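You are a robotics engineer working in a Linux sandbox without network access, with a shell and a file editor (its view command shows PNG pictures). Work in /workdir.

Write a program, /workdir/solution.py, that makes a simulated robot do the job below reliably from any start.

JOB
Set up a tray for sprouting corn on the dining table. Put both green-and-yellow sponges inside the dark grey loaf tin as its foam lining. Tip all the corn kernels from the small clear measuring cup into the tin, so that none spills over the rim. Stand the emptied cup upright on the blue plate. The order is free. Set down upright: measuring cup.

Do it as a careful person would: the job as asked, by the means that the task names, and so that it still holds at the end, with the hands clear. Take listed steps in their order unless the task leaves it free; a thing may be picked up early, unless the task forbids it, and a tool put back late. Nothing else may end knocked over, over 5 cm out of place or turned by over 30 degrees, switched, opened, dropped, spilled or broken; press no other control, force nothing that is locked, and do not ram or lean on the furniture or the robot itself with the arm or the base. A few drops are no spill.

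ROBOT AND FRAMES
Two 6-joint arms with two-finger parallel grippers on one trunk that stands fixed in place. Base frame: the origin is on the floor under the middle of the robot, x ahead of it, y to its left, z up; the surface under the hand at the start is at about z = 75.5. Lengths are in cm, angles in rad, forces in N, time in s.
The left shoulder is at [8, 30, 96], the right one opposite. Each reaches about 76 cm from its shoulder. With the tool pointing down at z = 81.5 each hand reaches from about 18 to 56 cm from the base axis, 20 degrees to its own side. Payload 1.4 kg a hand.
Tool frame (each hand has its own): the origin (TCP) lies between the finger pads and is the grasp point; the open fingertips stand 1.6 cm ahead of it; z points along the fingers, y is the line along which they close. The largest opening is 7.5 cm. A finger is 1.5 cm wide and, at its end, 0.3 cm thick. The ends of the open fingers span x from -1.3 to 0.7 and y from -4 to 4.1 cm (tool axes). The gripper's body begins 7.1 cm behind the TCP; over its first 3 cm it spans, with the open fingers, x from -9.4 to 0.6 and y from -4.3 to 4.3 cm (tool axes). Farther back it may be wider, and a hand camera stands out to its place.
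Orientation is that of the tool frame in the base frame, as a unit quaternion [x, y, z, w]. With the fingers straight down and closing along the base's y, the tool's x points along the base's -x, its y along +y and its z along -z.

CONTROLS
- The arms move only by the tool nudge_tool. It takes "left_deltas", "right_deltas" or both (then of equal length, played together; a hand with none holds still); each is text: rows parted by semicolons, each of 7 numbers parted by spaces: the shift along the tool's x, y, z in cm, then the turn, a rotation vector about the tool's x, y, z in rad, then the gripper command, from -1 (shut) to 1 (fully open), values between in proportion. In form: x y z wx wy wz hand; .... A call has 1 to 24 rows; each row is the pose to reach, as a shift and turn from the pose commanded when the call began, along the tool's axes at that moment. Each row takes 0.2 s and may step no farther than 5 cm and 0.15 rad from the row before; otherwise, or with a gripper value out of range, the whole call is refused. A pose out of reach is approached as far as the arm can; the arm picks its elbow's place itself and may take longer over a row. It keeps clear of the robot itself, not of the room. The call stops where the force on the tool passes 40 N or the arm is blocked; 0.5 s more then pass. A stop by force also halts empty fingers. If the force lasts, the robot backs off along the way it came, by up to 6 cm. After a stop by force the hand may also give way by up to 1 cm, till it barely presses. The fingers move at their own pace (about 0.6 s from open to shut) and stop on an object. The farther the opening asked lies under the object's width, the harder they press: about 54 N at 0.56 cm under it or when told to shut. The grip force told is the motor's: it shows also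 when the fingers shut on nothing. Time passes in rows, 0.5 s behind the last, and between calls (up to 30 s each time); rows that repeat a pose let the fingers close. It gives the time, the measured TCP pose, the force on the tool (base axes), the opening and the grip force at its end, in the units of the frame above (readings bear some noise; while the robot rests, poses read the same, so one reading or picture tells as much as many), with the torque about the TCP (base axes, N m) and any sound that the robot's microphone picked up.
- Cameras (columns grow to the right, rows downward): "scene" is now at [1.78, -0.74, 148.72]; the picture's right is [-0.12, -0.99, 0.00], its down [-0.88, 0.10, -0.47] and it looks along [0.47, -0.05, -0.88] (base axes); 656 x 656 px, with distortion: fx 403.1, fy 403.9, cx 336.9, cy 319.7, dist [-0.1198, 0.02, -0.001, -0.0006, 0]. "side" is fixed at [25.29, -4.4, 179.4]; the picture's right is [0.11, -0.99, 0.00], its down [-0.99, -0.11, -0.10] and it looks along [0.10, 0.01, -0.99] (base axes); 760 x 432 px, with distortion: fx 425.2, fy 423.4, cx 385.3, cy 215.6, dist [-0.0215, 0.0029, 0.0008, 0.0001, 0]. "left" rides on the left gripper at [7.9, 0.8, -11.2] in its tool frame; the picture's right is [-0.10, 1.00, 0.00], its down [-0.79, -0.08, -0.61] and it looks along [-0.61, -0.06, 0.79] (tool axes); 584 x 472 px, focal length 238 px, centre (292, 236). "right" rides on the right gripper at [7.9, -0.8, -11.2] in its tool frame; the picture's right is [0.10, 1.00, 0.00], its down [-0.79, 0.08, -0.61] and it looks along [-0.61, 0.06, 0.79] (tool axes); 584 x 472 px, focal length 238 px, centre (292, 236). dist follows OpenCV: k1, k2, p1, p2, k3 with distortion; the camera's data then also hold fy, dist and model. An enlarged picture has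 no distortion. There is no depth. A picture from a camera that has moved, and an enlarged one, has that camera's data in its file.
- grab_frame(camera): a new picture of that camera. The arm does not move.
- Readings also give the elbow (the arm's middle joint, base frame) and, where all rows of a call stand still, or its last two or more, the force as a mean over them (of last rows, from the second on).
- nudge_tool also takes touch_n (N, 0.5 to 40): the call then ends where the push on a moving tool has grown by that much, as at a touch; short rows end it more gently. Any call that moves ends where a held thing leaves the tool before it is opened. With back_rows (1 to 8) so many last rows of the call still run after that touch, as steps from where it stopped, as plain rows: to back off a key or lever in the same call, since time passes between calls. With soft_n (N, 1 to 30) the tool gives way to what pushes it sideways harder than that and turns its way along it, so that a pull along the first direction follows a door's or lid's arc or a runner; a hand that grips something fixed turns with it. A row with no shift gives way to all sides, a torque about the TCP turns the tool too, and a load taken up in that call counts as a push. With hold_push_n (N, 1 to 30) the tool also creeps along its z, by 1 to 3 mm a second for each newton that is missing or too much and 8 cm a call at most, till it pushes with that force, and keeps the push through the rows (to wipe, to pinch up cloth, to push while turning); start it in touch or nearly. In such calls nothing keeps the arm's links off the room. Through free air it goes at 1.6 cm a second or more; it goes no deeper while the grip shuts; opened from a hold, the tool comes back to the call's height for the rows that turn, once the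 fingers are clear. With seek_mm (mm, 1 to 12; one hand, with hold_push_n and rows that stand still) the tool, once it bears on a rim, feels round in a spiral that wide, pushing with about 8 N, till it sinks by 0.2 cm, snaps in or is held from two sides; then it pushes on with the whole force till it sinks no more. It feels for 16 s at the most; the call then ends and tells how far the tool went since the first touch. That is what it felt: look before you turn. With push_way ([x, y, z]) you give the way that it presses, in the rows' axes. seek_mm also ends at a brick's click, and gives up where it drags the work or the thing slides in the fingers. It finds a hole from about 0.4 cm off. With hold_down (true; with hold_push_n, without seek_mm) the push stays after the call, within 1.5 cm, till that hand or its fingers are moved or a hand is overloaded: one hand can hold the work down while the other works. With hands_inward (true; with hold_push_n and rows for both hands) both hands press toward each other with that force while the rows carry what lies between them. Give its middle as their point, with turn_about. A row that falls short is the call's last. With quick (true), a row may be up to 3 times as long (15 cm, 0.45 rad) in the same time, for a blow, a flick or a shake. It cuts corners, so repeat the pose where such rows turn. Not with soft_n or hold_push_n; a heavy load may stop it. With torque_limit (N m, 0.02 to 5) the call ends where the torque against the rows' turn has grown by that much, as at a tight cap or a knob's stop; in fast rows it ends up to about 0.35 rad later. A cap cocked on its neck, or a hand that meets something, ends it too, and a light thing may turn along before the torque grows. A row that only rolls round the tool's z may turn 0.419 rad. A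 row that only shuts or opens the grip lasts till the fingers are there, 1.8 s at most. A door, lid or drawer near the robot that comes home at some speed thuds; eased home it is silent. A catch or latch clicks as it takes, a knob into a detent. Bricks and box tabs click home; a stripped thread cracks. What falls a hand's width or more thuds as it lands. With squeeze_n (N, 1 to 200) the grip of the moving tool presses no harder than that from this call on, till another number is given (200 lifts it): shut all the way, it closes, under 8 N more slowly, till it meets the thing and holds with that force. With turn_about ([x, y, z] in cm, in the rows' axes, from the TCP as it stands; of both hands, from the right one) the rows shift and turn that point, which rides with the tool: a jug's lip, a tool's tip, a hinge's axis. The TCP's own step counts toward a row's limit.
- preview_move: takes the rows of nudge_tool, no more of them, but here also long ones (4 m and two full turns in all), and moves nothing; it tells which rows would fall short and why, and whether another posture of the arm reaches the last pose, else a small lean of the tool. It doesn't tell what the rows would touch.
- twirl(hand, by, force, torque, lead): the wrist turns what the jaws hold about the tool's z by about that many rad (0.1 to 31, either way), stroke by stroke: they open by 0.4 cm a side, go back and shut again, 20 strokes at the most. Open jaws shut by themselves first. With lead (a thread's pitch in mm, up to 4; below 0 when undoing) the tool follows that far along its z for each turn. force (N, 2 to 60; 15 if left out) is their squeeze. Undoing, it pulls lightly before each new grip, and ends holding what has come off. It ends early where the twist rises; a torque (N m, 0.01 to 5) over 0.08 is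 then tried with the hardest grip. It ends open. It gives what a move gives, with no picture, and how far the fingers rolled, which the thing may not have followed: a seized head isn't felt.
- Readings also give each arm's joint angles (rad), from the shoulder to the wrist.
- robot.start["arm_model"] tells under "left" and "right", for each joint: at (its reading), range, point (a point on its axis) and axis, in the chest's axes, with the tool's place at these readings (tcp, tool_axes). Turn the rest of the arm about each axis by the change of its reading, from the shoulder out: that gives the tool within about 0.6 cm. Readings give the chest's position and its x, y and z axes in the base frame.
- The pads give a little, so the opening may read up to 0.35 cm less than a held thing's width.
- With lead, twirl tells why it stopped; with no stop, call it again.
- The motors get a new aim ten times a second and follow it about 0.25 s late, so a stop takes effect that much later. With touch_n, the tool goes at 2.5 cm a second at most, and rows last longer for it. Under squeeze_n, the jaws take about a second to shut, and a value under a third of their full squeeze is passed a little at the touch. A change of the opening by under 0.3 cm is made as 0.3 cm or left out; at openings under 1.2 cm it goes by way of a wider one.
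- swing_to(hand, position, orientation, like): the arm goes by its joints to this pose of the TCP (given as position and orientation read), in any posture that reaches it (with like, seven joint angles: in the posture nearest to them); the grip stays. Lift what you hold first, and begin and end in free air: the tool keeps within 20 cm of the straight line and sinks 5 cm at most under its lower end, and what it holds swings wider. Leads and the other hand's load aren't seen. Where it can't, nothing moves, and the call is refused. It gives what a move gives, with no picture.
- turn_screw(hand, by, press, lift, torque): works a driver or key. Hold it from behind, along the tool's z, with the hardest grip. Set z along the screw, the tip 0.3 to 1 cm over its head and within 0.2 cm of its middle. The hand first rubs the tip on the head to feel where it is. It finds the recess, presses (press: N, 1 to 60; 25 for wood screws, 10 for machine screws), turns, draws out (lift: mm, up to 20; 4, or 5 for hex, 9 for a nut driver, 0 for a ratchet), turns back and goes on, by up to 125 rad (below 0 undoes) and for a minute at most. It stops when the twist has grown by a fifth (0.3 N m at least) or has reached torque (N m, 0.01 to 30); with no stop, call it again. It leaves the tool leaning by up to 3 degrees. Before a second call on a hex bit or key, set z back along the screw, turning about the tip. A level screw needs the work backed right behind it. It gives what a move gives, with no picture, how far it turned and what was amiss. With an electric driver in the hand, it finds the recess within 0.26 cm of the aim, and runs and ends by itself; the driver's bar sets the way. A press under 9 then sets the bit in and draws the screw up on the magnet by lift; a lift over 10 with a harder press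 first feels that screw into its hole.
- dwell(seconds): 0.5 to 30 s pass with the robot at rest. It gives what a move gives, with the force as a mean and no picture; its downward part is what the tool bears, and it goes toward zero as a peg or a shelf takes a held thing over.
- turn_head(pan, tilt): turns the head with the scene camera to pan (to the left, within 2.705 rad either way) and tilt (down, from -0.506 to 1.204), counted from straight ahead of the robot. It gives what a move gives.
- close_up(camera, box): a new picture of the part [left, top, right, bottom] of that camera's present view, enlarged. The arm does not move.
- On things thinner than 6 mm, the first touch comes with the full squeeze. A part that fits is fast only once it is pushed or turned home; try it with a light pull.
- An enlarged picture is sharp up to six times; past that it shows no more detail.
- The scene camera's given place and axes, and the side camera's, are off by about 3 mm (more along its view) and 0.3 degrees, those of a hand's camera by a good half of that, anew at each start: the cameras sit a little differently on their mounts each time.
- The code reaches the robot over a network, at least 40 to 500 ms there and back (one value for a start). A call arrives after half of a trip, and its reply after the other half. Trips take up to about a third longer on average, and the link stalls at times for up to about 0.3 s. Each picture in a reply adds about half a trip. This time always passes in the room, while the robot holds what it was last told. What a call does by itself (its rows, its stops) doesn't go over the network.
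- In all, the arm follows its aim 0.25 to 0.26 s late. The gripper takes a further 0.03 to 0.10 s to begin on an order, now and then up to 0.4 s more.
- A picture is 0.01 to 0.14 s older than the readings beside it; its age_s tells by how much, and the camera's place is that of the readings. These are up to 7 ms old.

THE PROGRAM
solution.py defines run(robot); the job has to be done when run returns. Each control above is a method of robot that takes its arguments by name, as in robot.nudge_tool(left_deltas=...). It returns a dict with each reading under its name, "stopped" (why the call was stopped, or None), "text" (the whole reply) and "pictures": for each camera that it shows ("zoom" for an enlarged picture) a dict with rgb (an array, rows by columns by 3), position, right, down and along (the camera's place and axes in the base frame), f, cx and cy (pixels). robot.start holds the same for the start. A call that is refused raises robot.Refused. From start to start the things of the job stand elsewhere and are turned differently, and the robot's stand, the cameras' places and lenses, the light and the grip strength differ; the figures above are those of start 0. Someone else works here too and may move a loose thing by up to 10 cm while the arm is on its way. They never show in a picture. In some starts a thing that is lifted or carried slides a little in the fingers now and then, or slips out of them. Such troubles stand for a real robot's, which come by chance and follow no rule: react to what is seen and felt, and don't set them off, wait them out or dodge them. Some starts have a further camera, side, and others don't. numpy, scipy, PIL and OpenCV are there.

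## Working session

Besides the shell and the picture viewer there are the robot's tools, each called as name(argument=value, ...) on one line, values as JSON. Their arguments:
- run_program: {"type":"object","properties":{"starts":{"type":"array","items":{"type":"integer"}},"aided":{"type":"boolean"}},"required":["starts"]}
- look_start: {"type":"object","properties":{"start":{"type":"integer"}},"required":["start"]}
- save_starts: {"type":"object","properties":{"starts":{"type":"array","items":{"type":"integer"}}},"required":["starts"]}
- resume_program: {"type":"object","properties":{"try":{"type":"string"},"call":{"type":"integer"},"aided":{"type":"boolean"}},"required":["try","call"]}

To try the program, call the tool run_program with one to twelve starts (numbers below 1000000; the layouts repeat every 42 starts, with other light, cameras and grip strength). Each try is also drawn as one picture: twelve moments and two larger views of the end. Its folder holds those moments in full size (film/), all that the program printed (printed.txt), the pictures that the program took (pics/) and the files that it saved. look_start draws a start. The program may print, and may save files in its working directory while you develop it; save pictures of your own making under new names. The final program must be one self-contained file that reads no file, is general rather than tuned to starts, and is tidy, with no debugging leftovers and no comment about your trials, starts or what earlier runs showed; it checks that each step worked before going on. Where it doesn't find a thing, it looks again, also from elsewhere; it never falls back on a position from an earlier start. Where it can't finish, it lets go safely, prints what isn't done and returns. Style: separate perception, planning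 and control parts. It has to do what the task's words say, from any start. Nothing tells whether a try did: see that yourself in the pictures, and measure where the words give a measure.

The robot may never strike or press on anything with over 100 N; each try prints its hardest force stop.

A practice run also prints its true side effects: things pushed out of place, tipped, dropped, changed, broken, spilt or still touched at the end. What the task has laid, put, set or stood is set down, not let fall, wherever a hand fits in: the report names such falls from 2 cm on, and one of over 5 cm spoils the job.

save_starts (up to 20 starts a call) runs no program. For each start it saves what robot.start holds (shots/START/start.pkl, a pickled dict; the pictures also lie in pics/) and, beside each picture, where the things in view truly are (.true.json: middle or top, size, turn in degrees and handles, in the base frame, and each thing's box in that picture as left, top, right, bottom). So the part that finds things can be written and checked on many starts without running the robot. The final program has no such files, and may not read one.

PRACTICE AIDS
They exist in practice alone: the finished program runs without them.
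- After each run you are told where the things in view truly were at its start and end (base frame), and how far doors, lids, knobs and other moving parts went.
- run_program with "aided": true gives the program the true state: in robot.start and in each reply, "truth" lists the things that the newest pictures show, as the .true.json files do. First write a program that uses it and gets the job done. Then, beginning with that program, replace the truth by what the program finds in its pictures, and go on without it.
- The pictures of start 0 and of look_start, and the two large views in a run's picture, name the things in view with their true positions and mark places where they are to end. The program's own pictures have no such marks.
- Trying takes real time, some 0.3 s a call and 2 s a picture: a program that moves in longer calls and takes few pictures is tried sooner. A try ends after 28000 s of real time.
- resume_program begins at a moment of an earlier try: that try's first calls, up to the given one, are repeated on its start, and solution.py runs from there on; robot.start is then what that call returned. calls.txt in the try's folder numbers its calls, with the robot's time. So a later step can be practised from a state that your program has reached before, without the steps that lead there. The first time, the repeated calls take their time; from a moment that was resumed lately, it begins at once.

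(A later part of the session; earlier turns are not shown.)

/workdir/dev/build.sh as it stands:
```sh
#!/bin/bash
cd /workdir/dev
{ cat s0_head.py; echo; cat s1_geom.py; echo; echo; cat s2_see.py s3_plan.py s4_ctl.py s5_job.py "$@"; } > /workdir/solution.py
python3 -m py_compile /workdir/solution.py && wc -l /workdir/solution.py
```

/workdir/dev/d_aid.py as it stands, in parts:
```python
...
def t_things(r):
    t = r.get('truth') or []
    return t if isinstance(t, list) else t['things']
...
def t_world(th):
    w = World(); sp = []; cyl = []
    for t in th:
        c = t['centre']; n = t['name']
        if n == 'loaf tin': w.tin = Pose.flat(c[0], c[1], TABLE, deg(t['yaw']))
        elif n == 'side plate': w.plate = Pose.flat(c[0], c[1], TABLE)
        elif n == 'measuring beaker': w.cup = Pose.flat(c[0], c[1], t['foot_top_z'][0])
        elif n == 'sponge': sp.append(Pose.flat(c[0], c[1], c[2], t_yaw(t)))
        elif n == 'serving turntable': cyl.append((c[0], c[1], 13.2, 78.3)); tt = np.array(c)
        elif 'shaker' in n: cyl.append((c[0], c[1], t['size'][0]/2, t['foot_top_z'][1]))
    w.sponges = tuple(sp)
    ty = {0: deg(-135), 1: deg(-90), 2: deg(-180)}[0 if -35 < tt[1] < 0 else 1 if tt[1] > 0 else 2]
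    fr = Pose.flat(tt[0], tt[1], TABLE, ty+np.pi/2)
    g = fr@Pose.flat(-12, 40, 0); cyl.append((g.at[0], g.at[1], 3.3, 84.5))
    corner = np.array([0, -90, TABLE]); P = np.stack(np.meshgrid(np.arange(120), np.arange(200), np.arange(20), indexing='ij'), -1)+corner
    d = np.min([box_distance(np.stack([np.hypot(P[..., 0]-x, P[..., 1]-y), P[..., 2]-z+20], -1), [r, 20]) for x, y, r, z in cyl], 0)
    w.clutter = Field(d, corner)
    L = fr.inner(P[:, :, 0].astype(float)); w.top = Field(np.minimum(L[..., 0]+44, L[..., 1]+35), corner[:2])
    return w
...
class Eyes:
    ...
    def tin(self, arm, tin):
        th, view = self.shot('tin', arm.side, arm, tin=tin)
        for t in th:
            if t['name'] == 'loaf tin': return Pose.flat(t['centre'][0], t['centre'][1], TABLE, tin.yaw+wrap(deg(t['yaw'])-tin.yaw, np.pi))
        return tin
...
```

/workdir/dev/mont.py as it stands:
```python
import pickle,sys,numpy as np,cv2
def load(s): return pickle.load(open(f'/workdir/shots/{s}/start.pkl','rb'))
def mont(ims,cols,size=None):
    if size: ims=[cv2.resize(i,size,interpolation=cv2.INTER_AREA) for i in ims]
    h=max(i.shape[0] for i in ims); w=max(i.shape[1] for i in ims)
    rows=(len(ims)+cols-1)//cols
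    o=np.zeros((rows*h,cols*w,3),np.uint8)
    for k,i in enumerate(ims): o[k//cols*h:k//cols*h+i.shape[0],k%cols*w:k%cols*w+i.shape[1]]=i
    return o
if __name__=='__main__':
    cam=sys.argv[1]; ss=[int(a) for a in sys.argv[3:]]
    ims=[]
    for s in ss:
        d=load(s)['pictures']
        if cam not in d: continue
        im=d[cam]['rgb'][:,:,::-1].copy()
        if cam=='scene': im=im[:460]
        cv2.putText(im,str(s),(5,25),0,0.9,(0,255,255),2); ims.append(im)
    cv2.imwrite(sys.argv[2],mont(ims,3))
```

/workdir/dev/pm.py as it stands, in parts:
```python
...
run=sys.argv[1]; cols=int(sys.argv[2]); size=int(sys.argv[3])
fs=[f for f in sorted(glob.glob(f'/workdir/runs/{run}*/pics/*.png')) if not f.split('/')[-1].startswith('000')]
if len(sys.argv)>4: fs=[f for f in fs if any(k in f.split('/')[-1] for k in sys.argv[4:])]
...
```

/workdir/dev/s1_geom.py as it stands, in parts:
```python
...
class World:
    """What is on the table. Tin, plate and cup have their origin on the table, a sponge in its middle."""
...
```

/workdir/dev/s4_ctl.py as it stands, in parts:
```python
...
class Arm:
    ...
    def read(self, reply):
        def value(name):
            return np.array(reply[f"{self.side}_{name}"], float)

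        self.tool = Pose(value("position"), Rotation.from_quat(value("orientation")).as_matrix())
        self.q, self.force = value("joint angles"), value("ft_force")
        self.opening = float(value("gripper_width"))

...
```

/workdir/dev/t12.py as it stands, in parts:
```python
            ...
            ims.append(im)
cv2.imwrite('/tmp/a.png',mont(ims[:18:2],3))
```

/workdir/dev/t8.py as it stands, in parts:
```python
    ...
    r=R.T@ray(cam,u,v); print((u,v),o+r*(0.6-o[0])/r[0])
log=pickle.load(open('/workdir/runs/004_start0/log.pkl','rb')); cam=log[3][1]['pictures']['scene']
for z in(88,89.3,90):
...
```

run_program(starts=[2,1], aided=true)

```text
start 2: the program ran to its end; ended at 8 s after 3 calls; force stops 0; side effects: none; picture: runs/006_start2/film.png
truly, at the start (base frame, cm): sponge middle [33.6, 40.2, 77.1]; loaf tin middle [49.0, 37.0, 79.0], turned -90.0 degrees; sponge middle [46.6, 60.2, 77.1]; measuring beaker middle [53.4, 19.3, 79.3], turned -19.0 degrees; side plate middle [36.3, 10.2, 76.6], turned -16.0 degrees; salt shaker middle [69.5, 19.3, 81.5], turned -90.0 degrees; serving turntable middle [72.0, 30.0, 77.7], turned to -0.0 degrees (shut 0.0, open 360.0); pepper shaker middle [74.7, 19.3, 81.5], turned -90.0 degrees
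truly, at the end (base frame, cm): sponge middle [33.6, 40.2, 77.1]; loaf tin middle [49.0, 37.0, 79.0], turned -90.0 degrees; sponge middle [46.6, 60.2, 77.1]; measuring beaker middle [53.4, 19.3, 79.3], turned -19.0 degrees; side plate middle [36.3, 10.2, 76.6], turned -16.0 degrees
truly, parts that move: serving turntable turns from 0 (shut) to 360 (open) degrees: -0 at the start, -0 to -0 on the way, -0 at the end
 t3.9 left n16 at[ 32.02  30.17 132.48] off[ 0.03  0.16 -0.61] [0.2 1.1 0.2] F[ 0.5 -0.7 -1.1] w7.49 gf0.0 room0.64
 t7.8 right n16 at[ 31.97 -30.03 132.47] off[-0.02 -0.04 -0.62] [0.2 1.2 0.1] F[-0.3  2.  -4.8] w7.49 gf0.2 room0.64
  shot 0 survey [('sponge', [33.6, 40.2, 77.1], 78.7, 148), ('loaf tin', [49.0, 37.0, 79.0], 0, -90.0), ('sponge', [46.6, 60.2, 77.1], 78.7, -95), ('measuring beaker', [53.4, 19.3, 79.3], 0, -19.0), ('side plate', [36.3, 10.2, 76.6], 0, -16.0)]
Traceback (most recent call last):
  File "solution.py", line 1211, in run
    try: _run0(robot)
         ~~~~~^^^^^^^
  File "solution.py", line 1124, in run
    Job(robot).do()
    ~~~~~~~~~~~~~^^
  File "solution.py", line 958, in do
    self.line_tin()
    ~~~~~~~~~~~~~^^
  File "solution.py", line 974, in line_tin
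    self.survey()
    ~~~~~~~~~~~^^
  File "solution.py", line 965, in survey
    self.world = self.eyes.survey(self.world)
                 ~~~~~~~~~~~~~~~~^^^^^^^^^^^^
  File "solution.py", line 1169, in survey
    return t_world(th)
  File "solution.py", line 1148, in t_world
    ty = {0: deg(-135), 1: deg(-90), 2: deg(-180)}[0 if -35 < tt[1] < 0 else 1 if tt[1] > 0 else 2]
                                                              ^^
UnboundLocalError: cannot access local variable 'tt' where it is not associated with a value

start 1: the program ran to its end; ended at 8 s after 3 calls; force stops 0; side effects: none; picture: runs/006_start1/film.png
truly, at the start (base frame, cm): sponge middle [41.5, 2.6, 77.1]; loaf tin middle [57.3, -4.9, 79.0], turned -135.0 degrees; sponge middle [77.6, 16.6, 77.1]; measuring beaker middle [47.2, -20.9, 79.3], turned 93.0 degrees; side plate middle [27.4, -13.2, 76.6], turned 45.0 degrees; salt shaker middle [59.3, -32.0, 81.5], turned -135.0 degrees; pepper shaker middle [62.9, -35.6, 81.5], turned -135.0 degrees; serving turntable middle [68.6, -26.2, 77.7], turned to -0.0 degrees (shut 0.0, open 360.0)
truly, at the end (base frame, cm): sponge middle [41.5, 2.6, 77.1]; loaf tin middle [57.3, -4.9, 79.0], turned -135.0 degrees; sponge middle [77.6, 16.6, 77.1]; measuring beaker middle [47.2, -20.9, 79.3], turned 93.0 degrees; side plate middle [27.4, -13.2, 76.6], turned 45.0 degrees
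truly, parts that move: serving turntable turns from 0 (shut) to 360 (open) degrees: -0 at the start, -0 to -0 on the way, -0 at the end
 t3.9 left n16 at[ 32.06  29.99 132.61] off[ 0.07 -0.01 -0.47] [ 0.2  1.1 -0.1] F[-0.7 -2.1 -6.1] w7.49 gf0.0 room0.64
 t7.9 right n16 at[ 32.06 -30.   132.61] off[ 0.07  0.   -0.47] [-0.1  1.  -0.1] F[1.2 3.1 0.5] w7.49 gf0.1 room0.64
  shot 0 survey [('sponge', [41.5, 2.6, 77.1], 78.7, 90), ('loaf tin', [57.3, -4.9, 79.0], 0, -135.0), ('sponge', [77.6, 16.6, 77.1], 78.7, -153), ('measuring beaker', [47.2, -20.9, 79.3], 0, 93.0), ('side plate', [27.4, -13.2, 76.6], 0, 45.0)]
Traceback (most recent call last):
  File "solution.py", line 1211, in run
    try: _run0(robot)
         ~~~~~^^^^^^^
  File "solution.py", line 1124, in run
    Job(robot).do()
    ~~~~~~~~~~~~~^^
  File "solution.py", line 958, in do
    self.line_tin()
    ~~~~~~~~~~~~~^^
  File "solution.py", line 974, in line_tin
    self.survey()
    ~~~~~~~~~~~^^
  File "solution.py", line 965, in survey
    self.world = self.eyes.survey(self.world)
                 ~~~~~~~~~~~~~~~~^^^^^^^^^^^^
  File "solution.py", line 1169, in survey
    return t_world(th)
  File "solution.py", line 1148, in t_world
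    ty = {0: deg(-135), 1: deg(-90), 2: deg(-180)}[0 if -35 < tt[1] < 0 else 1 if tt[1] > 0 else 2]
                                                              ^^
UnboundLocalError: cannot access local variable 'tt' where it is not associated with a value
```

```bash
cd /workdir/dev; python3 - <<'EOF'
s=open('d_aid.py').read()
s=s.replace("        return t_world(th)\n","        return t_world(th+[t for t in t_things(self.robot.start) if 'shaker' in t['name'] or 'turnt' in t['name']])\n")
s=s.replace("    w = World(); sp = []; cyl = []\n","    w = World(); sp = []; cyl = []; tt = None\n")
open('d_aid.py','w').write(s)
EOF
python3 -c "
import json
from mont import load
import pickle
print(open('/workdir/runs/006_start1/calls.txt').read()[:600])
"; ls /workdir/runs/006_start1 /workdir/runs/006_start1/pics; ls -la --time-style=full-iso /workdir/runs/006_start*/film.png /workdir/runs/006_start*/calls.txt
python3 - <<'EOF'
s=open('/workdir/dev/d_aid.py').read()
s=s.replace("    w.sponges = tuple(sp)\n","""    w.sponges = tuple(sp)
    if tt is None:
        tt = np.array([72., 30, 0]) if w.tin.at[1] > 15 else np.array([68.6, -26.2, 0]) if w.tin.at[1] > -17 else None
        print('no turntable'); cyl.append((tt[0], tt[1], 13.2, 78.3))
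""")
open('/workdir/dev/d_aid.py','w').write(s)
EOF
./build.sh d_aid.py
```

```text
1 3.9 s nudge_tool
2 7.9 s nudge_tool
3 8.2 s grab_frame

/workdir/runs/006_start1:
calls.txt
film
film.png
log.pkl
pics
printed.txt
solution.py

/workdir/runs/006_start1/pics:
000_left.json
000_left.png
000_right.json
000_right.png
000_scene.json
000_scene.png
000_side.json
000_side.png
004_scene.json
004_scene.png
-rw-r--r-- 1 agent agent     57 1970-01-01 00:00:00.000000000 +0000 /workdir/runs/006_start1/calls.txt
-rw-r--r-- 1 agent agent 880584 1970-01-01 00:00:00.000000000 +0000 /workdir/runs/006_start1/film.png
-rw-r--r-- 1 agent agent     57 1970-01-01 00:00:00.000000000 +0000 /workdir/runs/006_start2/calls.txt
-rw-r--r-- 1 agent agent 882856 1970-01-01 00:00:00.000000000 +0000 /workdir/runs/006_start2/film.png
1216 /workdir/solution.py
```

run_program(starts=[2,1], aided=true)

```text
start 2: the program ran to its end; ended at 143 s after 81 calls; force stops 0; side effects: sponge was let fall 3 cm into its place; picture: runs/007_start2/film.png
truly, at the start (base frame, cm): sponge middle [33.6, 40.2, 77.1]; loaf tin middle [49.0, 37.0, 79.0], turned -90.0 degrees; sponge middle [46.6, 60.2, 77.1]; measuring beaker middle [53.4, 19.3, 79.3], turned -19.0 degrees; side plate middle [36.3, 10.2, 76.6], turned -16.0 degrees; salt shaker middle [69.5, 19.3, 81.5], turned -90.0 degrees; serving turntable middle [72.0, 30.0, 77.7], turned to -0.0 degrees (shut 0.0, open 360.0); pepper shaker middle [74.7, 19.3, 81.5], turned -90.0 degrees
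truly, at the end (base frame, cm): sponge middle [49.3, 32.9, 77.5]; loaf tin middle [49.0, 37.0, 79.0], turned -90.0 degrees; sponge middle [49.1, 43.2, 78.0]; measuring beaker middle [36.0, 11.2, 79.8], turned -137.0 degrees; side plate middle [36.3, 10.2, 76.6], turned -16.0 degrees
truly, parts that move: serving turntable turns from 0 (shut) to 360 (open) degrees: -0 at the start, -0 to -0 on the way, -0 at the end
3.3 left n1 at[35.81 10.52 83.32] off[-0.29  0.05  0.09] [ 0.1 -0.   0.1] F[-2.5  1.1  1.8] w4.98 gf10.4 room0.38
  shot 23 held cup [('sponge', [49.3, 32.9, 77.5], 79.1, -81), ('loaf tin', [49.0, 37.0, 79.0], 0, -90.0), ('sponge', [49.1, 43.2, 78.0], 80.1, 180), ('measuring beaker', [35.8, 11.4, 80.6], 6, -137.0), ('side plate', [36.3, 10.2, 76.6], 0, -16.0)]
   tilt by tool 0.4510870627812271 [[35.98 10.29 81.77]]
 t135.0 left n3 at[36.84  9.6  82.62] off[ 0.43 -0.79  1.51] [-2.1 -2.3 -1. ] F[-3.8  3.   7.4] w4.95 gf9.3 room0.38
  shot 24 held cup [('sponge', [49.3, 32.9, 77.5], 79.1, -81), ('loaf tin', [49.0, 37.0, 79.0], 0, -90.0), ('sponge', [49.1, 43.2, 78.0], 80.1, 180), ('measuring beaker', [36.5, 10.7, 80.1], 14, -136.0), ('side plate', [36.3, 10.2, 76.6], 0, -16.0)]
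   tilt by tool 3.1428583802758068 [[37.08  9.3  81.09]]
time: 136.8
left_position: [36.96, 9.47, 82.85]
left_orientation: [0.392, 0.769, -0.224, 0.453]
left_ft_force: [-0.9, 0.1, 1.1]
left_mean force: [-0.44, -0.06, 1.18]
left_ft_torque: [-0.03, -0.04, -0.05]
left_gripper_width: 7.49
left_gripper_force: 0.1
left_joint angles: [0.424, 0.255, 0.0, 2.677, -0.792, 1.134, -0.278]
left_elbow: [13.91, 26.4, 121.52]
left hand out of reach, approached as far as the arm can: row 1 (row 1: the arm can't take that pose from this posture; short by 0.0 cm and 0.052 rad)
right_position: [31.89, -30.02, 132.81]
right_orientation: [0.001, 0.754, 0.001, 0.657]
right_ft_force: [-1.0, -0.3, 0.4]
right_mean force: [0.09, 0.03, 0.39]
right_ft_torque: [0.03, 0.06, 0.0]
right_gripper_width: 7.49
right_gripper_force: 0.1
right_joint angles: [-0.007, -0.506, 0.0, 1.309, 0.904, 1.564, 0.002]
right_elbow: [-4.8, -29.91, 119.09]
left joints allow a turn about the tool's z of: [1.745, -2.443]
chest position: [-0.01, 0.01, 96.01]
chest axes: [[1.0, 0.0, 0.0], [0.0, 1.0, 0.0], [0.0, 0.0, 1.0]]
head pan, tilt: [0.436, 0.942]
 t136.8 left n2 at[36.96  9.47 82.85] off[ 0.55 -0.92  1.74] [-2.5 -2.7 -1.1] F[-0.9  0.1  1.1] w7.49 gf0.1 room0.38
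 t138.6 left n5 at[36.33  9.86 91.34] off[-0.63  0.39 -0.51] [-1.7 -1.8 -0.9] F[ 3.1 -1.1 -1.4] w7.49 gf0.1 room0.52
 t142.7 left n17 at[ 30.46  31.93 132.08] off[-1.53  1.92 -1.01] [-1.7 -2.1 -1.4] F[ 0.9 -1.8 -2.5] w7.49 gf0.2 room0.64
  shot 25 survey [('sponge', [49.3, 32.9, 77.5], 79.1, -81), ('loaf tin', [49.0, 37.0, 79.0], 0, -90.0), ('sponge', [49.1, 43.2, 78.0], 80.1, 180), ('measuring beaker', [36.0, 11.2, 79.8], 0, -137.0), ('side plate', [36.3, 10.2, 76.6], 0, -16.0)]

start 1: the program ran to its end; ended at 203 s after 111 calls; force stops 0; side effects: none; picture: runs/007_start1/film.png
truly, at the start (base frame, cm): sponge middle [41.5, 2.6, 77.1]; loaf tin middle [57.3, -4.9, 79.0], turned -135.0 degrees; sponge middle [77.6, 16.6, 77.1]; measuring beaker middle [47.2, -20.9, 79.3], turned 93.0 degrees; side plate middle [27.4, -13.2, 76.6], turned 45.0 degrees; salt shaker middle [59.3, -32.0, 81.5], turned -135.0 degrees; pepper shaker middle [62.9, -35.6, 81.5], turned -135.0 degrees; serving turntable middle [68.6, -26.2, 77.7], turned to -0.0 degrees (shut 0.0, open 360.0)
truly, at the end (base frame, cm): sponge middle [53.7, -8.4, 78.1]; loaf tin middle [57.3, -4.9, 79.0], turned -135.0 degrees; sponge middle [65.0, 19.8, 78.8]; measuring beaker middle [27.6, -12.8, 79.8], turned 92.0 degrees; side plate middle [27.4, -13.2, 76.6], turned 45.0 degrees
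truly, parts that move: serving turntable turns from 0 (shut) to 360 (open) degrees: -0 at the start, -0 to -0 on the way, -0 at the end
-153), ('measuring beaker', [58.5, -9.6, 86.6], 121, 7.0), ('side plate', [27.4, -13.2, 76.6], 0, 45.0), ('juice glass', [88.4, 10.6, 80.0], 0, -135.0)]
   tilt by tool 120.19724611570722 [[57.86 -9.31 87.08]]
 t182.3 right n22 at[ 50.37 -13.47  89.27] off[-0.06  0.07 -0.6 ] [-0.9  0.4  0.4] F[ 8.4  1.2 -1. ] w4.55 gf11.4 room0.16
 t185.0 right n10 at[ 27.68 -13.49  90.05] off[ 0.28  0.01 -0.25] [-1.   0.  -0.1] F[ 3.2  1.8 -0.8] w4.55 gf12.2 room0.36
  shot 29 held cup [('sponge', [53.7, -8.4, 78.1], 80.2, 136), ('loaf tin', [57.3, -4.9, 79.0], 0, -135.0), ('sponge', [65.0, 19.8, 78.8], 82.0, -153), ('measuring beaker', [27.6, -12.8, 89.1], 1, 92.0), ('side plate', [27.4, -13.2, 76.6], 0, 45.0), ('juice glass', [88.4, 10.6, 80.0], 0, -135.0)]
   tilt by tool 0.9547091262020487 [[ 27.68 -13.22  88.5 ]]
 t186.8 right n3 at[ 27.19 -13.57  83.91] off[ 0.07 -0.06  0.06] [-0.8 -0.3  0.1] F[1.1 0.  3.4] w4.55 gf11.3 room0.37
  shot 30 held cup [('sponge', [53.7, -8.4, 78.1], 80.2, 136), ('loaf tin', [57.3, -4.9, 79.0], 0, -135.0), ('sponge', [65.0, 19.8, 78.8], 82.0, -153), ('measuring beaker', [27.2, -12.9, 83.0], 1, 92.0), ('side plate', [27.4, -13.2, 76.6], 0, 45.0), ('juice glass', [88.4, 10.6, 80.0], 0, -135.0)]
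   tilt by tool 0.38452422951313237 [[ 27.2  -13.27  82.36]]
 t188.5 right n3 at[ 27.49 -13.55  81.12] off[ 0.16 -0.11 -0.02] [-0.6 -0.6  0.3] F[0.6 1.2 3.2] w4.55 gf11.9 room0.36
  shot 31 held cup [('sponge', [53.7, -8.4, 78.1], 80.2, 136), ('loaf tin', [57.3, -4.9, 79.0], 0, -135.0), ('sponge', [65.0, 19.8, 78.8], 82.0, -153), ('measuring beaker', [27.5, -12.9, 80.2], 1, 92.0), ('side plate', [27.4, -13.2, 76.6], 0, 45.0), ('juice glass', [88.4, 10.6, 80.0], 0, -135.0)]
   tilt by tool 0.37404958111189585 [[ 27.5  -13.24  79.57]]
 t190.2 right n2 at[ 27.36 -13.56  81.07] off[ 0.03 -0.12 -0.07] [-0.5 -0.3  0.2] F[-0.1 -0.6  1.6] w7.46 gf0.0 room0.36
 t191.8 right n4 at[ 27.13 -13.49  89.72] off[-0.23  0.07 -0.35] [-0.   0.8  0.2] F[-0.9 -0.5 -4.5] w7.46 gf0.0 room0.36
 t195.6 left n15 at[ 32.03  29.9  133.24] off[ 0.04 -0.1   0.16] [-0.2 -0.3  0.2] F[ 0.6 -0.2  5.5] w7.46 gf0.1 room0.64
 t202.4 right n27 at[ 32.15 -29.77 132.96] off[ 0.16  0.23 -0.12] [0.3 0.3 0.4] F[-0.6  0.7 -4.6] w7.46 gf0.0 room0.64
  shot 32 survey [('sponge', [53.7, -8.4, 78.1], 80.2, 136), ('loaf tin', [57.3, -4.9, 79.0], 0, -135.0), ('sponge', [65.0, 19.8, 78.8], 82.0, -153), ('measuring beaker', [27.6, -12.8, 79.8], 0, 92.0), ('side plate', [27.4, -13.2, 76.6], 0, 45.0)]
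```

```bash
ls -la --time-style=full-iso /workdir/runs/007_start*/film.png
```

```text
-rw-r--r-- 1 agent agent 1162433 1970-01-01 00:00:00.000000000 +0000 /workdir/runs/007_start1/film.png
-rw-r--r-- 1 agent agent 1185168 1970-01-01 00:00:00.000000000 +0000 /workdir/runs/007_start2/film.png
```

```bash
cd /workdir/runs/007_start2; grep -v "^right_\|^chest\|^head\|^left_\|^time" printed.txt | sed "s/('side plate'[^)]*)//; s/'//g; s/measuring beaker/cup/; s/loaf tin/tin/" | cut -c1-230
```

```text
 t3.9 left n16 at[ 32.05  30.12 132.43] off[ 0.06  0.11 -0.66] [ 0.3  1.2 -0. ] F[-0.1 -2.7 -5.5] w7.49 gf0.0 room0.64
 t7.8 right n16 at[ 31.96 -30.02 132.48] off[-0.03 -0.03 -0.61] [ 0.3  1.  -0. ] F[ 0.4 -0.3 -1.2] w7.49 gf0.2 room0.64
  shot 0 survey [(sponge, [33.6, 40.2, 77.1], 78.7, 148), (tin, [49.0, 37.0, 79.0], 0, -90.0), (sponge, [46.6, 60.2, 77.1], 78.7, -95), (cup, [53.4, 19.3, 79.3], 0, -19.0), ]
 t10.1 left n2 at[ 32.02  30.09 132.53] off[ 0.03  0.08 -0.56] [ 0.2  1.  -0.1] F[-0.1 -0.9 -2.5] w7.49 gf0.0 room0.64
 t14.4 left n18 at[32.05 41.33 85.29] off[0.15 0.08 0.38] [ 0.4 -0.4  0. ] F[-3.4  0.2  1.8] w7.49 gf0.1 room0.79
  shot 1 sponge [(sponge, [33.6, 40.2, 77.1], 78.7, 148), (tin, [49.0, 37.0, 79.0], 0, -90.0), (sponge, [46.6, 60.2, 77.1], 78.7, -95), (cup, [53.4, 19.3, 79.3], 0, -19.0), , (juice glass, [60.0, 70.0, 80.0], 0, -90.0)]
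   seen [34.11 40.5  76.96] 148.83300003927027 up [-0.04 -0.02  1.  ] in tool [0.8  0.3  8.58]
 t15.9 left n2 at[32.54 41.59 81.12] off[0.34 0.15 0.28] [ 0.4 -0.3 -0.2] F[0.  0.3 2.1] w7.49 gf0.1 room0.69
  shot 2 sponge [(sponge, [33.6, 40.2, 77.1], 78.7, 148), (tin, [49.0, 37.0, 79.0], 0, -90.0), (sponge, [46.6, 60.2, 77.1], 78.7, -95), (cup, [53.4, 19.3, 79.3], 0, -19.0), , (juice glass, [60.0, 70.0, 80.0], 0, -90.0)]
   seen [33.82 40.62 77.06] 148.7068000481628 up [-0.04 -0.    1.  ] in tool [-0.   -0.29  4.35]
 t17.5 left n3 at[31.96 41.5  78.29] off[ 0.25 -0.    0.27] [ 0.4 -0.1 -0. ] F[ 0.8 -0.6  2.4] w7.49 gf0.1 room0.64
 t21.7 left n2 at[32.02 41.47 78.25] off[ 0.31 -0.03  0.23] [ 0.3 -0.4 -0. ] F[1.  1.3 3.4] w3.7 gf9.4 room0.64
 t23.4 left n5 at[31.8  41.33 87.73] off[-0.22 -0.14 -0.52] [-0.4  0.9  0.1] F[-1.4 -1.1 -3.9] w3.43 gf9.4 room0.84
  shot 3 sponge [(sponge, [33.2, 39.8, 86.2], 88.0, 149), (tin, [49.0, 37.0, 79.0], 0, -90.0), (sponge, [46.6, 60.2, 77.1], 78.7, -95), (cup, [53.4, 19.3, 79.3], 0, -19.0), , (juice glass, [60.0, 70.0, 80.0], 0, -90.0)]
   seen [34.27 38.17 83.94] 130.86454406296542 up [0.   0.1  0.99] in tool [-2.1  -1.47  4.89]
lay left [5.4 0.  2.3] [0.33]
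 t33.0 left n39 at[49.38 35.53 91.91] off[0.46 0.22 0.52] [ 0.1 -1.4  0. ] F[1.1 0.4 3.2] w3.43 gf8.8 room0.48
  shot 4 tin+sponge [(sponge, [49.9, 33.8, 90.4], 92.5, -73), (tin, [49.0, 37.0, 79.0], 0, -90.0), (sponge, [46.6, 60.2, 77.1], 78.7, -95), (cup, [53.4, 19.3, 79.3], 0, -19.0), , (juice glass, [60.0, 70.0, 80.0], 0, -90.0)]
   seen [50.04 32.4  87.46] 100.37278961067476 up [-0.01 -0.17  0.99] in tool [-1.58 -0.89  5.16]
 t34.7 left n3 at[48.58 35.24 88.07] off[-0.04 -0.    0.12] [ 0.3 -0.2  0.4] F[-6.  -1.9 -1.5] w3.43 gf9.1 room0.41
 t35.6 left n1 at[49.11 35.5  88.53] off[-0.01  0.03  0.17] [ 0.3 -0.1  0.3] F[-5.8 -2.5 -0.4] w3.43 gf8.7 room0.40
 t37.7 left n7 at[49.33 35.58 82.12] off[0.23 0.14 0.62] [ 0.3 -0.2  0.2] F[0.4 0.  2.3] w3.43 gf9.4 room0.41
 t38.6 left n1 at[49.05 35.47 81.53] off[0.2  0.15 0.47] [ 0.3 -0.2  0.1] F[0.9 0.4 0.8] w3.43 gf8.7 room0.42
 t40.0 left n2 at[49.04 35.36 81.24] off[0.19 0.04 0.18] [ 0.3 -0.4 -0. ] F[1.2 1.1 1.6] w7.03 gf0.1 room0.42
 t42.5 left n9 at[48.79 35.38 88.36] off[-0.25  0.02 -0.88] [-0.3  1.4  0.2] F[-3.3 -1.2 -2. ] w7.03 gf0.0 room0.39
 t47.9 left n23 at[ 31.96  30.08 132.91] off[-0.03  0.07 -0.18] [0.3 0.5 0.1] F[ 1.1 -1.9  6.6] w7.03 gf0.0 room0.64
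  shot 5 survey [(sponge, [49.3, 32.9, 77.5], 79.1, -81), (tin, [49.0, 37.0, 79.0], 0, -90.0), (sponge, [46.6, 60.2, 77.1], 78.7, -95), (cup, [53.4, 19.3, 79.3], 0, -19.0), ]
 t49.6 left n2 at[ 31.91  30.11 132.98] off[-0.08  0.1  -0.11] [ 0.2  0.3 -0. ] F[-0.6 -0.8 -2. ] w7.49 gf0.2 room0.64
 t54.7 left n22 at[46.62 58.38 85.3 ] off[0.2  0.17 0.39] [ 0.4 -0.4 -0. ] F[-6.6 -4.  -1.8] w7.49 gf0.0 room0.60
  shot 6 sponge [(sponge, [49.3, 32.9, 77.5], 79.1, -81), (tin, [49.0, 37.0, 79.0], 0, -90.0), (sponge, [46.6, 60.2, 77.1], 78.7, -95), (cup, [53.4, 19.3, 79.3], 0, -19.0), , (juice glass, [60.0, 70.0, 80.0], 0, -90.0)]
   seen [46.93 61.45 77.21] -94.59706319184049 up [-0.05 -0.01  1.  ] in tool [-0.07  0.02  8.66]
 t56.2 left n2 at[46.87 59.25 81.67] off[ 0.37 -0.02  0.59] [ 0.5 -0.4  0. ] F[4.2 2.2 0.6] w7.49 gf0.0 room0.78
  shot 7 sponge [(sponge, [49.3, 32.9, 77.5], 79.1, -81), (tin, [49.0, 37.0, 79.0], 0, -90.0), (sponge, [46.6, 60.2, 77.1], 78.7, -95), (cup, [53.4, 19.3, 79.3], 0, -19.0), , (juice glass, [60.0, 70.0, 80.0], 0, -90.0)]
   seen [46.6  61.52 77.34] -94.34018201982917 up [-0.05 -0.02  1.  ] in tool [-0.53  0.68  4.82]
 t57.5 left n1 at[46.06 59.32 80.86] off[ 0.05 -0.21 -0.16] [ 0.   0.4 -0. ] F[1.5 1.  0.1] w7.49 gf0.0 room0.79
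  shot 8 sponge [(sponge, [49.3, 32.9, 77.5], 79.1, -81), (tin, [49.0, 37.0, 79.0], 0, -90.0), (sponge, [46.6, 60.2, 77.1], 78.7, -95), (cup, [53.4, 19.3, 79.3], 0, -19.0), , (juice glass, [60.0, 70.0, 80.0], 0, -90.0)]
   seen [46.61 61.58 77.36] -94.71053739345795 up [-0.06 -0.02  1.  ] in tool [-0.91 -0.24  4.09]
 t59.2 left n3 at[46.65 59.86 79.47] off[0.33 0.09 0.69] [ 0.6 -0.6  0. ] F[-1.8 -2.   1.1] w7.49 gf0.0 room0.89
 t60.1 left n1 at[46.42 59.54 78.54] off[0.39 0.07 0.62] [ 0.6 -0.7  0. ] F[-6.4 -3.6  2.6] w7.49 gf0.2 room0.89
 t65.1 left n2 at[46.4  59.53 78.41] off[0.37 0.06 0.49] [ 0.4 -0.7 -0.1] F[2.5 1.9 1. ] w3.73 gf8.9 room0.89
 t66.8 left n5 at[46.24 59.33 87.31] off[-0.16 -0.2  -1.1 ] [-0.7  0.9  0.1] F[-0.4 -0.5 -2.8] w3.46 gf8.9 room0.57
  shot 9 sponge [(sponge, [49.3, 32.9, 77.5], 79.1, -81), (tin, [49.0, 37.0, 79.0], 0, -90.0), (sponge, [46.6, 60.1, 85.6], 87.5, 85), (cup, [53.4, 19.3, 79.3], 0, -19.0), , (juice glass, [60.0, 70.0, 80.0], 0, -90.0)]
lay left [-5.9   0.    2.63] [0.8]
 t72.3 left n22 at[47.05 42.77 89.34] off[0.05 0.01 0.41] [ 0.1 -0.7  0.6] F[0.7 0.4 1.6] w3.46 gf9.4 room0.84
  shot 10 tin+sponge [(sponge, [49.3, 32.9, 77.5], 79.1, -81), (tin, [49.0, 37.0, 79.0], 0, -90.0), (sponge, [48.8, 42.5, 87.9], 90.0, -4), (cup, [53.4, 19.3, 79.3], 0, -19.0), , (juice glass, [60.0, 70.0, 80.0], 0, -90.0)]
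 t73.8 left n2 at[47.09 42.81 86.02] off[0.14 0.05 0.53] [ 0.2 -0.6  0.4] F[-0.2  0.7  2. ] w3.46 gf9.2 room0.94
 t75.9 left n7 at[47.29 42.95 79.75] off[0.43 0.24 0.84] [ 0.5 -1.3  0. ] F[ 0.5 -0.2  2.3] w3.46 gf9.6 room1.16
 t77.2 left n2 at[47.19 42.91 79.6 ] off[0.33 0.2  0.69] [ 0.4 -0.9  0.2] F[-1.4 -0.6  0.8] w7.0 gf0.0 room1.16
 t79.8 left n9 at[46.92 42.84 86.67] off[-0.27 -0.07 -0.93] [-0.4  0.9  0.1] F[-0.1  0.1 -2.4] w7.0 gf0.0 room0.89
 t83.2 left n13 at[ 31.96  30.34 133.1 ] off[-0.03  0.33  0.01] [ 0.  -0.2  0.3] F[ 0.3 -1.9  4.8] w7.0 gf0.1 room0.64
  shot 11 survey [(sponge, [49.3, 32.9, 77.5], 79.1, -81), (tin, [49.0, 37.0, 79.0], 0, -90.0), (sponge, [49.1, 43.2, 78.0], 80.1, 180), (cup, [53.4, 19.3, 79.3], 0, -19.0), ]
cup plan 2.7325271158603 67.5
 t85.7 left n2 at[ 31.9   30.19 133.1 ] off[-0.09  0.18  0.01] [ 0.1 -0.3  0.2] F[-0.6  0.2  2.9] w7.49 gf0.0 room0.64
 t91.4 left n24 at[53.2  18.92 90.14] off[-0.09 -0.1   0.34] [-0.6 -0.2  0.1] F[ 4.7 -2.3  0.8] w7.49 gf0.0 room0.14
  shot 12 cup [(sponge, [49.3, 32.9, 77.5], 79.1, -81), (tin, [49.0, 37.0, 79.0], 0, -90.0), (sponge, [49.1, 43.2, 78.0], 80.1, 180), (cup, [53.4, 19.3, 79.3], 0, -19.0), ]
 t92.9 left n2 at[53.63 18.85 86.29] off[ 0.26 -0.28  0.83] [-0.9 -0.7 -0. ] F[-2.6  4.   2.2] w7.49 gf0.1 room0.27
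 t93.9 left n1 at[53.28 19.17 85.49] off[ 0.25 -0.13  0.52] [-0.9 -0.4 -0.1] F[ 3.4 -0.9  1.3] w7.49 gf0.1 room0.28
  shot 13 cup [(sponge, [49.3, 32.9, 77.5], 79.1, -81), (tin, [49.0, 37.0, 79.0], 0, -90.0), (sponge, [49.1, 43.2, 78.0], 80.1, 180), (cup, [53.4, 19.3, 79.3], 0, -19.0), ]
 t95.3 left n2 at[53.19 19.13 81.  ] off[ 0.16 -0.02  0.72] [-0.8 -0.2 -0.1] F[1.2 0.2 2.6] w7.49 gf0.0 room0.30
  shot 14 cup [(sponge, [49.3, 32.9, 77.5], 79.1, -81), (tin, [49.0, 37.0, 79.0], 0, -90.0), (sponge, [49.1, 43.2, 78.0], 80.1, 180), (cup, [53.4, 19.3, 79.3], 0, -19.0), ]
 t98.4 left n2 at[53.01 19.23 80.75] off[-0.02  0.08  0.47] [-0.5  0.1  0.1] F[-5.7  4.9  2.2] w4.98 gf10.9 room0.30
 t99.9 left n4 at[52.69 19.35 89.18] off[-0.32  0.12 -1.07] [ 0.4  1.1 -0. ] F[ 0.3  0.6 -3.2] w4.98 gf10.2 room0.11
  shot 15 held cup [(sponge, [49.3, 32.9, 77.5], 79.1, -81), (tin, [49.0, 37.0, 79.0], 0, -90.0), (sponge, [49.1, 43.2, 78.0], 80.1, 180), (cup, [53.1, 19.4, 87.6], 1, -19.0), ]
   tilt by tool 1.6899408330992989 [[52.76 19.65 87.63]]
pour 1.364778567667475
 t105.6 left n22 at[47.55 39.61 90.27] off[-0.22 -0.15 -0.03] [0.7 0.5 0.1] F[-7.  -7.  -0.3] w4.98 gf10.1 room0.31
  shot 16 tin [(sponge, [49.3, 32.9, 77.5], 79.1, -81), (tin, [49.0, 37.0, 79.0], 0, -90.0), (sponge, [49.1, 43.2, 78.0], 80.1, 180), (cup, [47.4, 38.9, 87.9], 7, -141.0), , (juice glass, [60.0, 70.0, 80.0], 0, -90.0)]
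 t108.5 left n9 at[47.81 40.53 88.08] off[-0.   -0.01  0.26] [-0.3 -0.3 -0.2] F[ 1.8  0.7 -0.3] w4.98 gf11.0 room0.79
 t110.2 left n5 at[47.74 40.19 86.96] off[ 0.09 -0.02  0.32] [-0.7 -0.4 -0.1] F[0.5 0.6 1.5] w4.98 gf10.3 room0.83
 t111.9 left n5 at[47.51 39.8  85.68] off[-0.12 -0.15  0.04] [-0.7 -0.2 -0. ] F[-2.9  1.2  0.5] w4.98 gf10.1 room0.85
 t113.6 left n5 at[47.81 39.55 84.96] off[-0.14 -0.15  0.05] [-0.9  0.1 -0.4] F[-4.4  1.1  0.3] w4.98 gf10.0 room0.80
  shot 17 held cup [(sponge, [49.3, 32.9, 77.5], 79.1, -81), (tin, [49.0, 37.0, 79.0], 0, -90.0), (sponge, [49.1, 43.2, 78.0], 80.1, 180), (cup, [47.3, 41.1, 84.9], 83, -159.0), , (juice glass, [60.0, 70.0, 80.0], 0, -90.0)]
   tilt by tool 79.80995872755088 [[47.53 41.   84.41]]
 t115.6 left n5 at[48.06 39.17 85.45] off[-0.02 -0.07  0.02] [-1.  -0.2 -0.2] F[-3.9  1.8 -0.4] w4.98 gf10.3 room0.63
  shot 18 held cup [(sponge, [49.3, 32.9, 77.5], 79.1, -81), (tin, [49.0, 37.0, 79.0], 0, -90.0), (sponge, [49.1, 43.2, 78.0], 80.1, 180), (cup, [47.7, 40.7, 85.9], 93, -163.0), , (juice glass, [60.0, 70.0, 80.0], 0, -90.0)]
   tilt by tool 89.89325747737227 [[47.76 40.69 85.17]]
 t117.7 left n5 at[48.   38.68 86.72] off[-0.1   0.02 -0.08] [-1.2 -0.2  0.2] F[-6.8  2.7  0.7] w4.98 gf10.4 room0.46
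  shot 19 held cup [(sponge, [49.3, 32.9, 77.5], 79.1, -81), (tin, [49.0, 37.0, 79.0], 0, -90.0), (sponge, [49.1, 43.2, 78.0], 80.1, 180), (cup, [47.9, 40.1, 87.6], 103, -167.0), , (juice glass, [60.0, 70.0, 80.0], 0, -90.0)]
   tilt by tool 99.79329111749703 [[47.68 40.23 86.71]]
 t119.7 left n5 at[48.22 37.99 88.66] off[-0.11 -0.   -0.08] [-1.1 -0.1  0.3] F[-4.9  2.3  0.3] w4.98 gf10.3 room0.31
  shot 20 held cup [(sponge, [49.3, 32.9, 77.5], 79.1, -81), (tin, [49.0, 37.0, 79.0], 0, -90.0), (sponge, [49.1, 43.2, 78.0], 80.1, 180), (cup, [48.4, 39.3, 89.9], 113, -172.0), , (juice glass, [60.0, 70.0, 80.0], 0, -90.0)]
   tilt by tool 110.04380481069094 [[47.91 39.52 88.93]]
 t121.8 left n5 at[48.58 37.58 89.91] off[0.07 0.15 0.13] [-0.7 -0.5  0.3] F[ 4.6 -1.2 -0.2] w4.98 gf9.9 room0.16
  shot 21 held cup [(sponge, [49.3, 32.9, 77.5], 79.1, -81), (tin, [49.0, 37.0, 79.0], 0, -90.0), (sponge, [49.1, 43.2, 78.0], 80.1, 180), (cup, [49.0, 38.7, 91.5], 123, -177.0), , (juice glass, [60.0, 70.0, 80.0], 0, -90.0)]
   tilt by tool 120.30175728284617 [[48.29 39.04 90.45]]
 t127.2 left n22 at[47.48 39.57 90.2 ] off[-0.21 -0.03  0.03] [ 0.5  0.3 -0. ] F[-5.3 -6.2  0.1] w4.98 gf10.2 room0.33
 t130.7 left n14 at[36.17 10.49 90.12] off[ 0.05  0.05 -0.18] [ 0.3  0.6 -0. ] F[ 4.8 -1.5  0.1] w4.98 gf10.0 room0.50
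  shot 22 held cup [(sponge, [49.3, 32.9, 77.5], 79.1, -81), (tin, [49.0, 37.0, 79.0], 0, -90.0), (sponge, [49.1, 43.2, 78.0], 80.1, 180), (cup, [36.1, 11.3, 87.3], 7, -138.0), ]
   tilt by tool 0.6525609524989944 [[36.34 10.26 88.57]]
 t132.4 left n3 at[36.08 10.35 84.15] off[ 0.02 -0.04  0.37] [-0.1 -0.4 -0.2] F[0.3 0.9 2.9] w4.98 gf10.4 room0.37
 t133.3 left n1 at[35.81 10.52 83.32] off[-0.29  0.05  0.09] [ 0.1 -0.   0.1] F[-2.5  1.1  1.8] w4.98 gf10.4 room0.38
  shot 23 held cup [(sponge, [49.3, 32.9, 77.5], 79.1, -81), (tin, [49.0, 37.0, 79.0], 0, -90.0), (sponge, [49.1, 43.2, 78.0], 80.1, 180), (cup, [35.8, 11.4, 80.6], 6, -137.0), ]
   tilt by tool 0.4510870627812271 [[35.98 10.29 81.77]]
 t135.0 left n3 at[36.84  9.6  82.62] off[ 0.43 -0.79  1.51] [-2.1 -2.3 -1. ] F[-3.8  3.   7.4] w4.95 gf9.3 room0.38
  shot 24 held cup [(sponge, [49.3, 32.9, 77.5], 79.1, -81), (tin, [49.0, 37.0, 79.0], 0, -90.0), (sponge, [49.1, 43.2, 78.0], 80.1, 180), (cup, [36.5, 10.7, 80.1], 14, -136.0), ]
   tilt by tool 3.1428583802758068 [[37.08  9.3  81.09]]
left hand out of reach, approached as far as the arm can: row 1 (row 1: the arm cant take that pose from this posture; short by 0.0 cm and 0.052 rad)
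left joints allow a turn about the tools z of: [1.745, -2.443]
 t136.8 left n2 at[36.96  9.47 82.85] off[ 0.55 -0.92  1.74] [-2.5 -2.7 -1.1] F[-0.9  0.1  1.1] w7.49 gf0.1 room0.38
 t138.6 left n5 at[36.33  9.86 91.34] off[-0.63  0.39 -0.51] [-1.7 -1.8 -0.9] F[ 3.1 -1.1 -1.4] w7.49 gf0.1 room0.52
 t142.7 left n17 at[ 30.46  31.93 132.08] off[-1.53  1.92 -1.01] [-1.7 -2.1 -1.4] F[ 0.9 -1.8 -2.5] w7.49 gf0.2 room0.64
  shot 25 survey [(sponge, [49.3, 32.9, 77.5], 79.1, -81), (tin, [49.0, 37.0, 79.0], 0, -90.0), (sponge, [49.1, 43.2, 78.0], 80.1, 180), (cup, [36.0, 11.2, 79.8], 0, -137.0), ]
```

View /workdir/runs/007_start2/film.png

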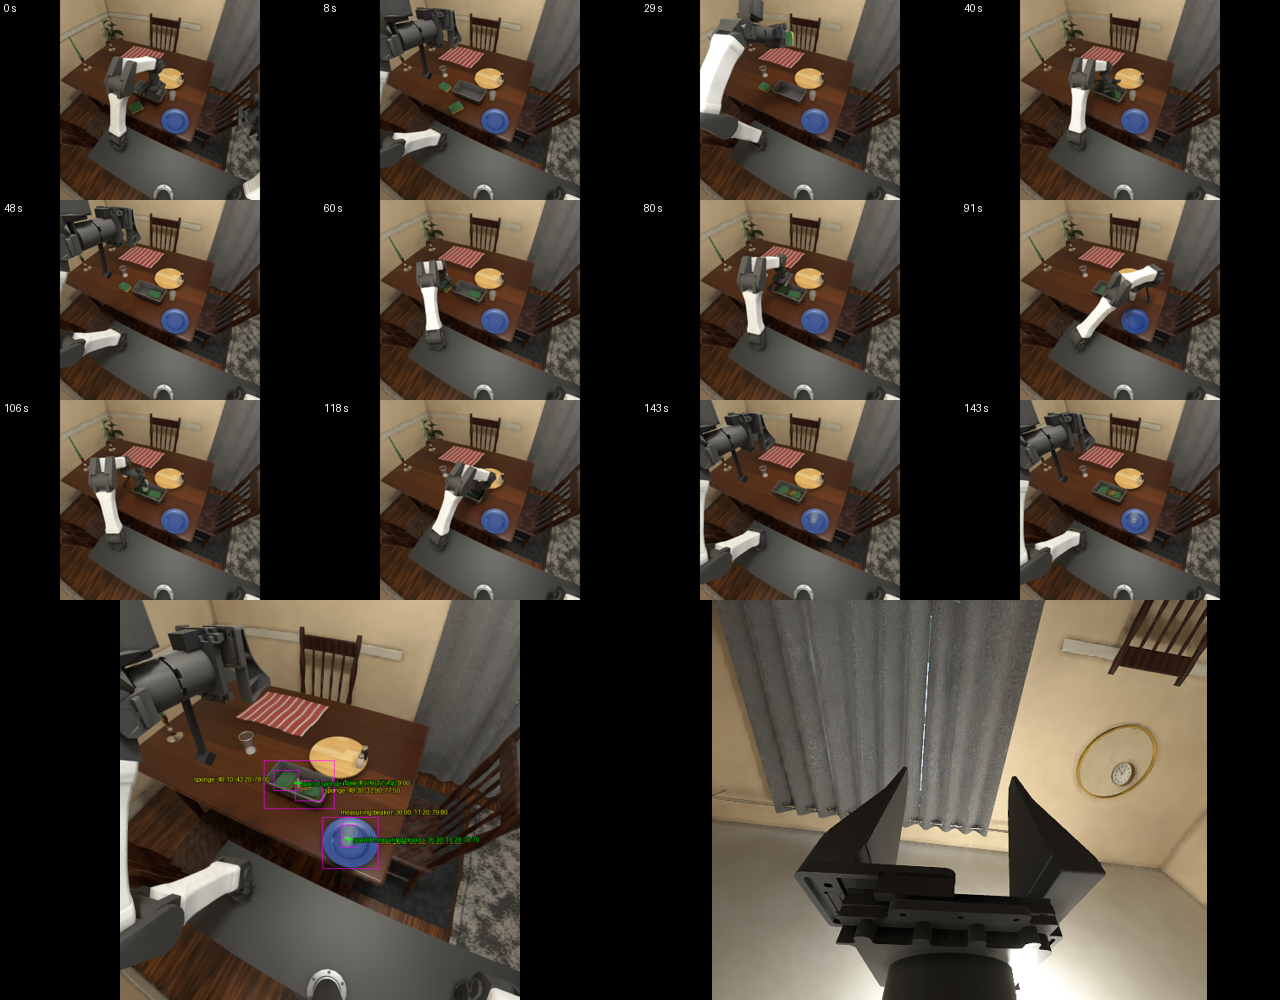

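```bash
cd /workdir/dev; cat > lg.py <<'EOF'
import sys,pickle,glob,cv2,numpy as np
from mont import mont
def log(run): return pickle.load(open(glob.glob(f'/workdir/runs/{run}*')[0]+'/log.pkl','rb'))
if __name__=='__main__':
    L=log(sys.argv[1]); cols=int(sys.argv[2]); size=int(sys.argv[3]); ims=[]
    for k in (map(int,sys.argv[4].split(',')) if len(sys.argv)>4 else range(len(L))):
        im=L[k]['pic']['rgb'][:,:,::-1].copy(); s=size/im.shape[1]; im=cv2.resize(im,None,fx=s,fy=s,interpolation=cv2.INTER_AREA)
        cv2.putText(im,f"{k} {L[k]['tag']}",(4,16),0,.55,(0,255,255),1); ims.append(im)
    cv2.imwrite('/tmp/a.png',mont(ims,cols))
EOF
python3 lg.py 007_start2 4 480 1,2,3,4,9,10,12,14,15,16,17,19,20,21,22,24
```

```text
(no output)
```

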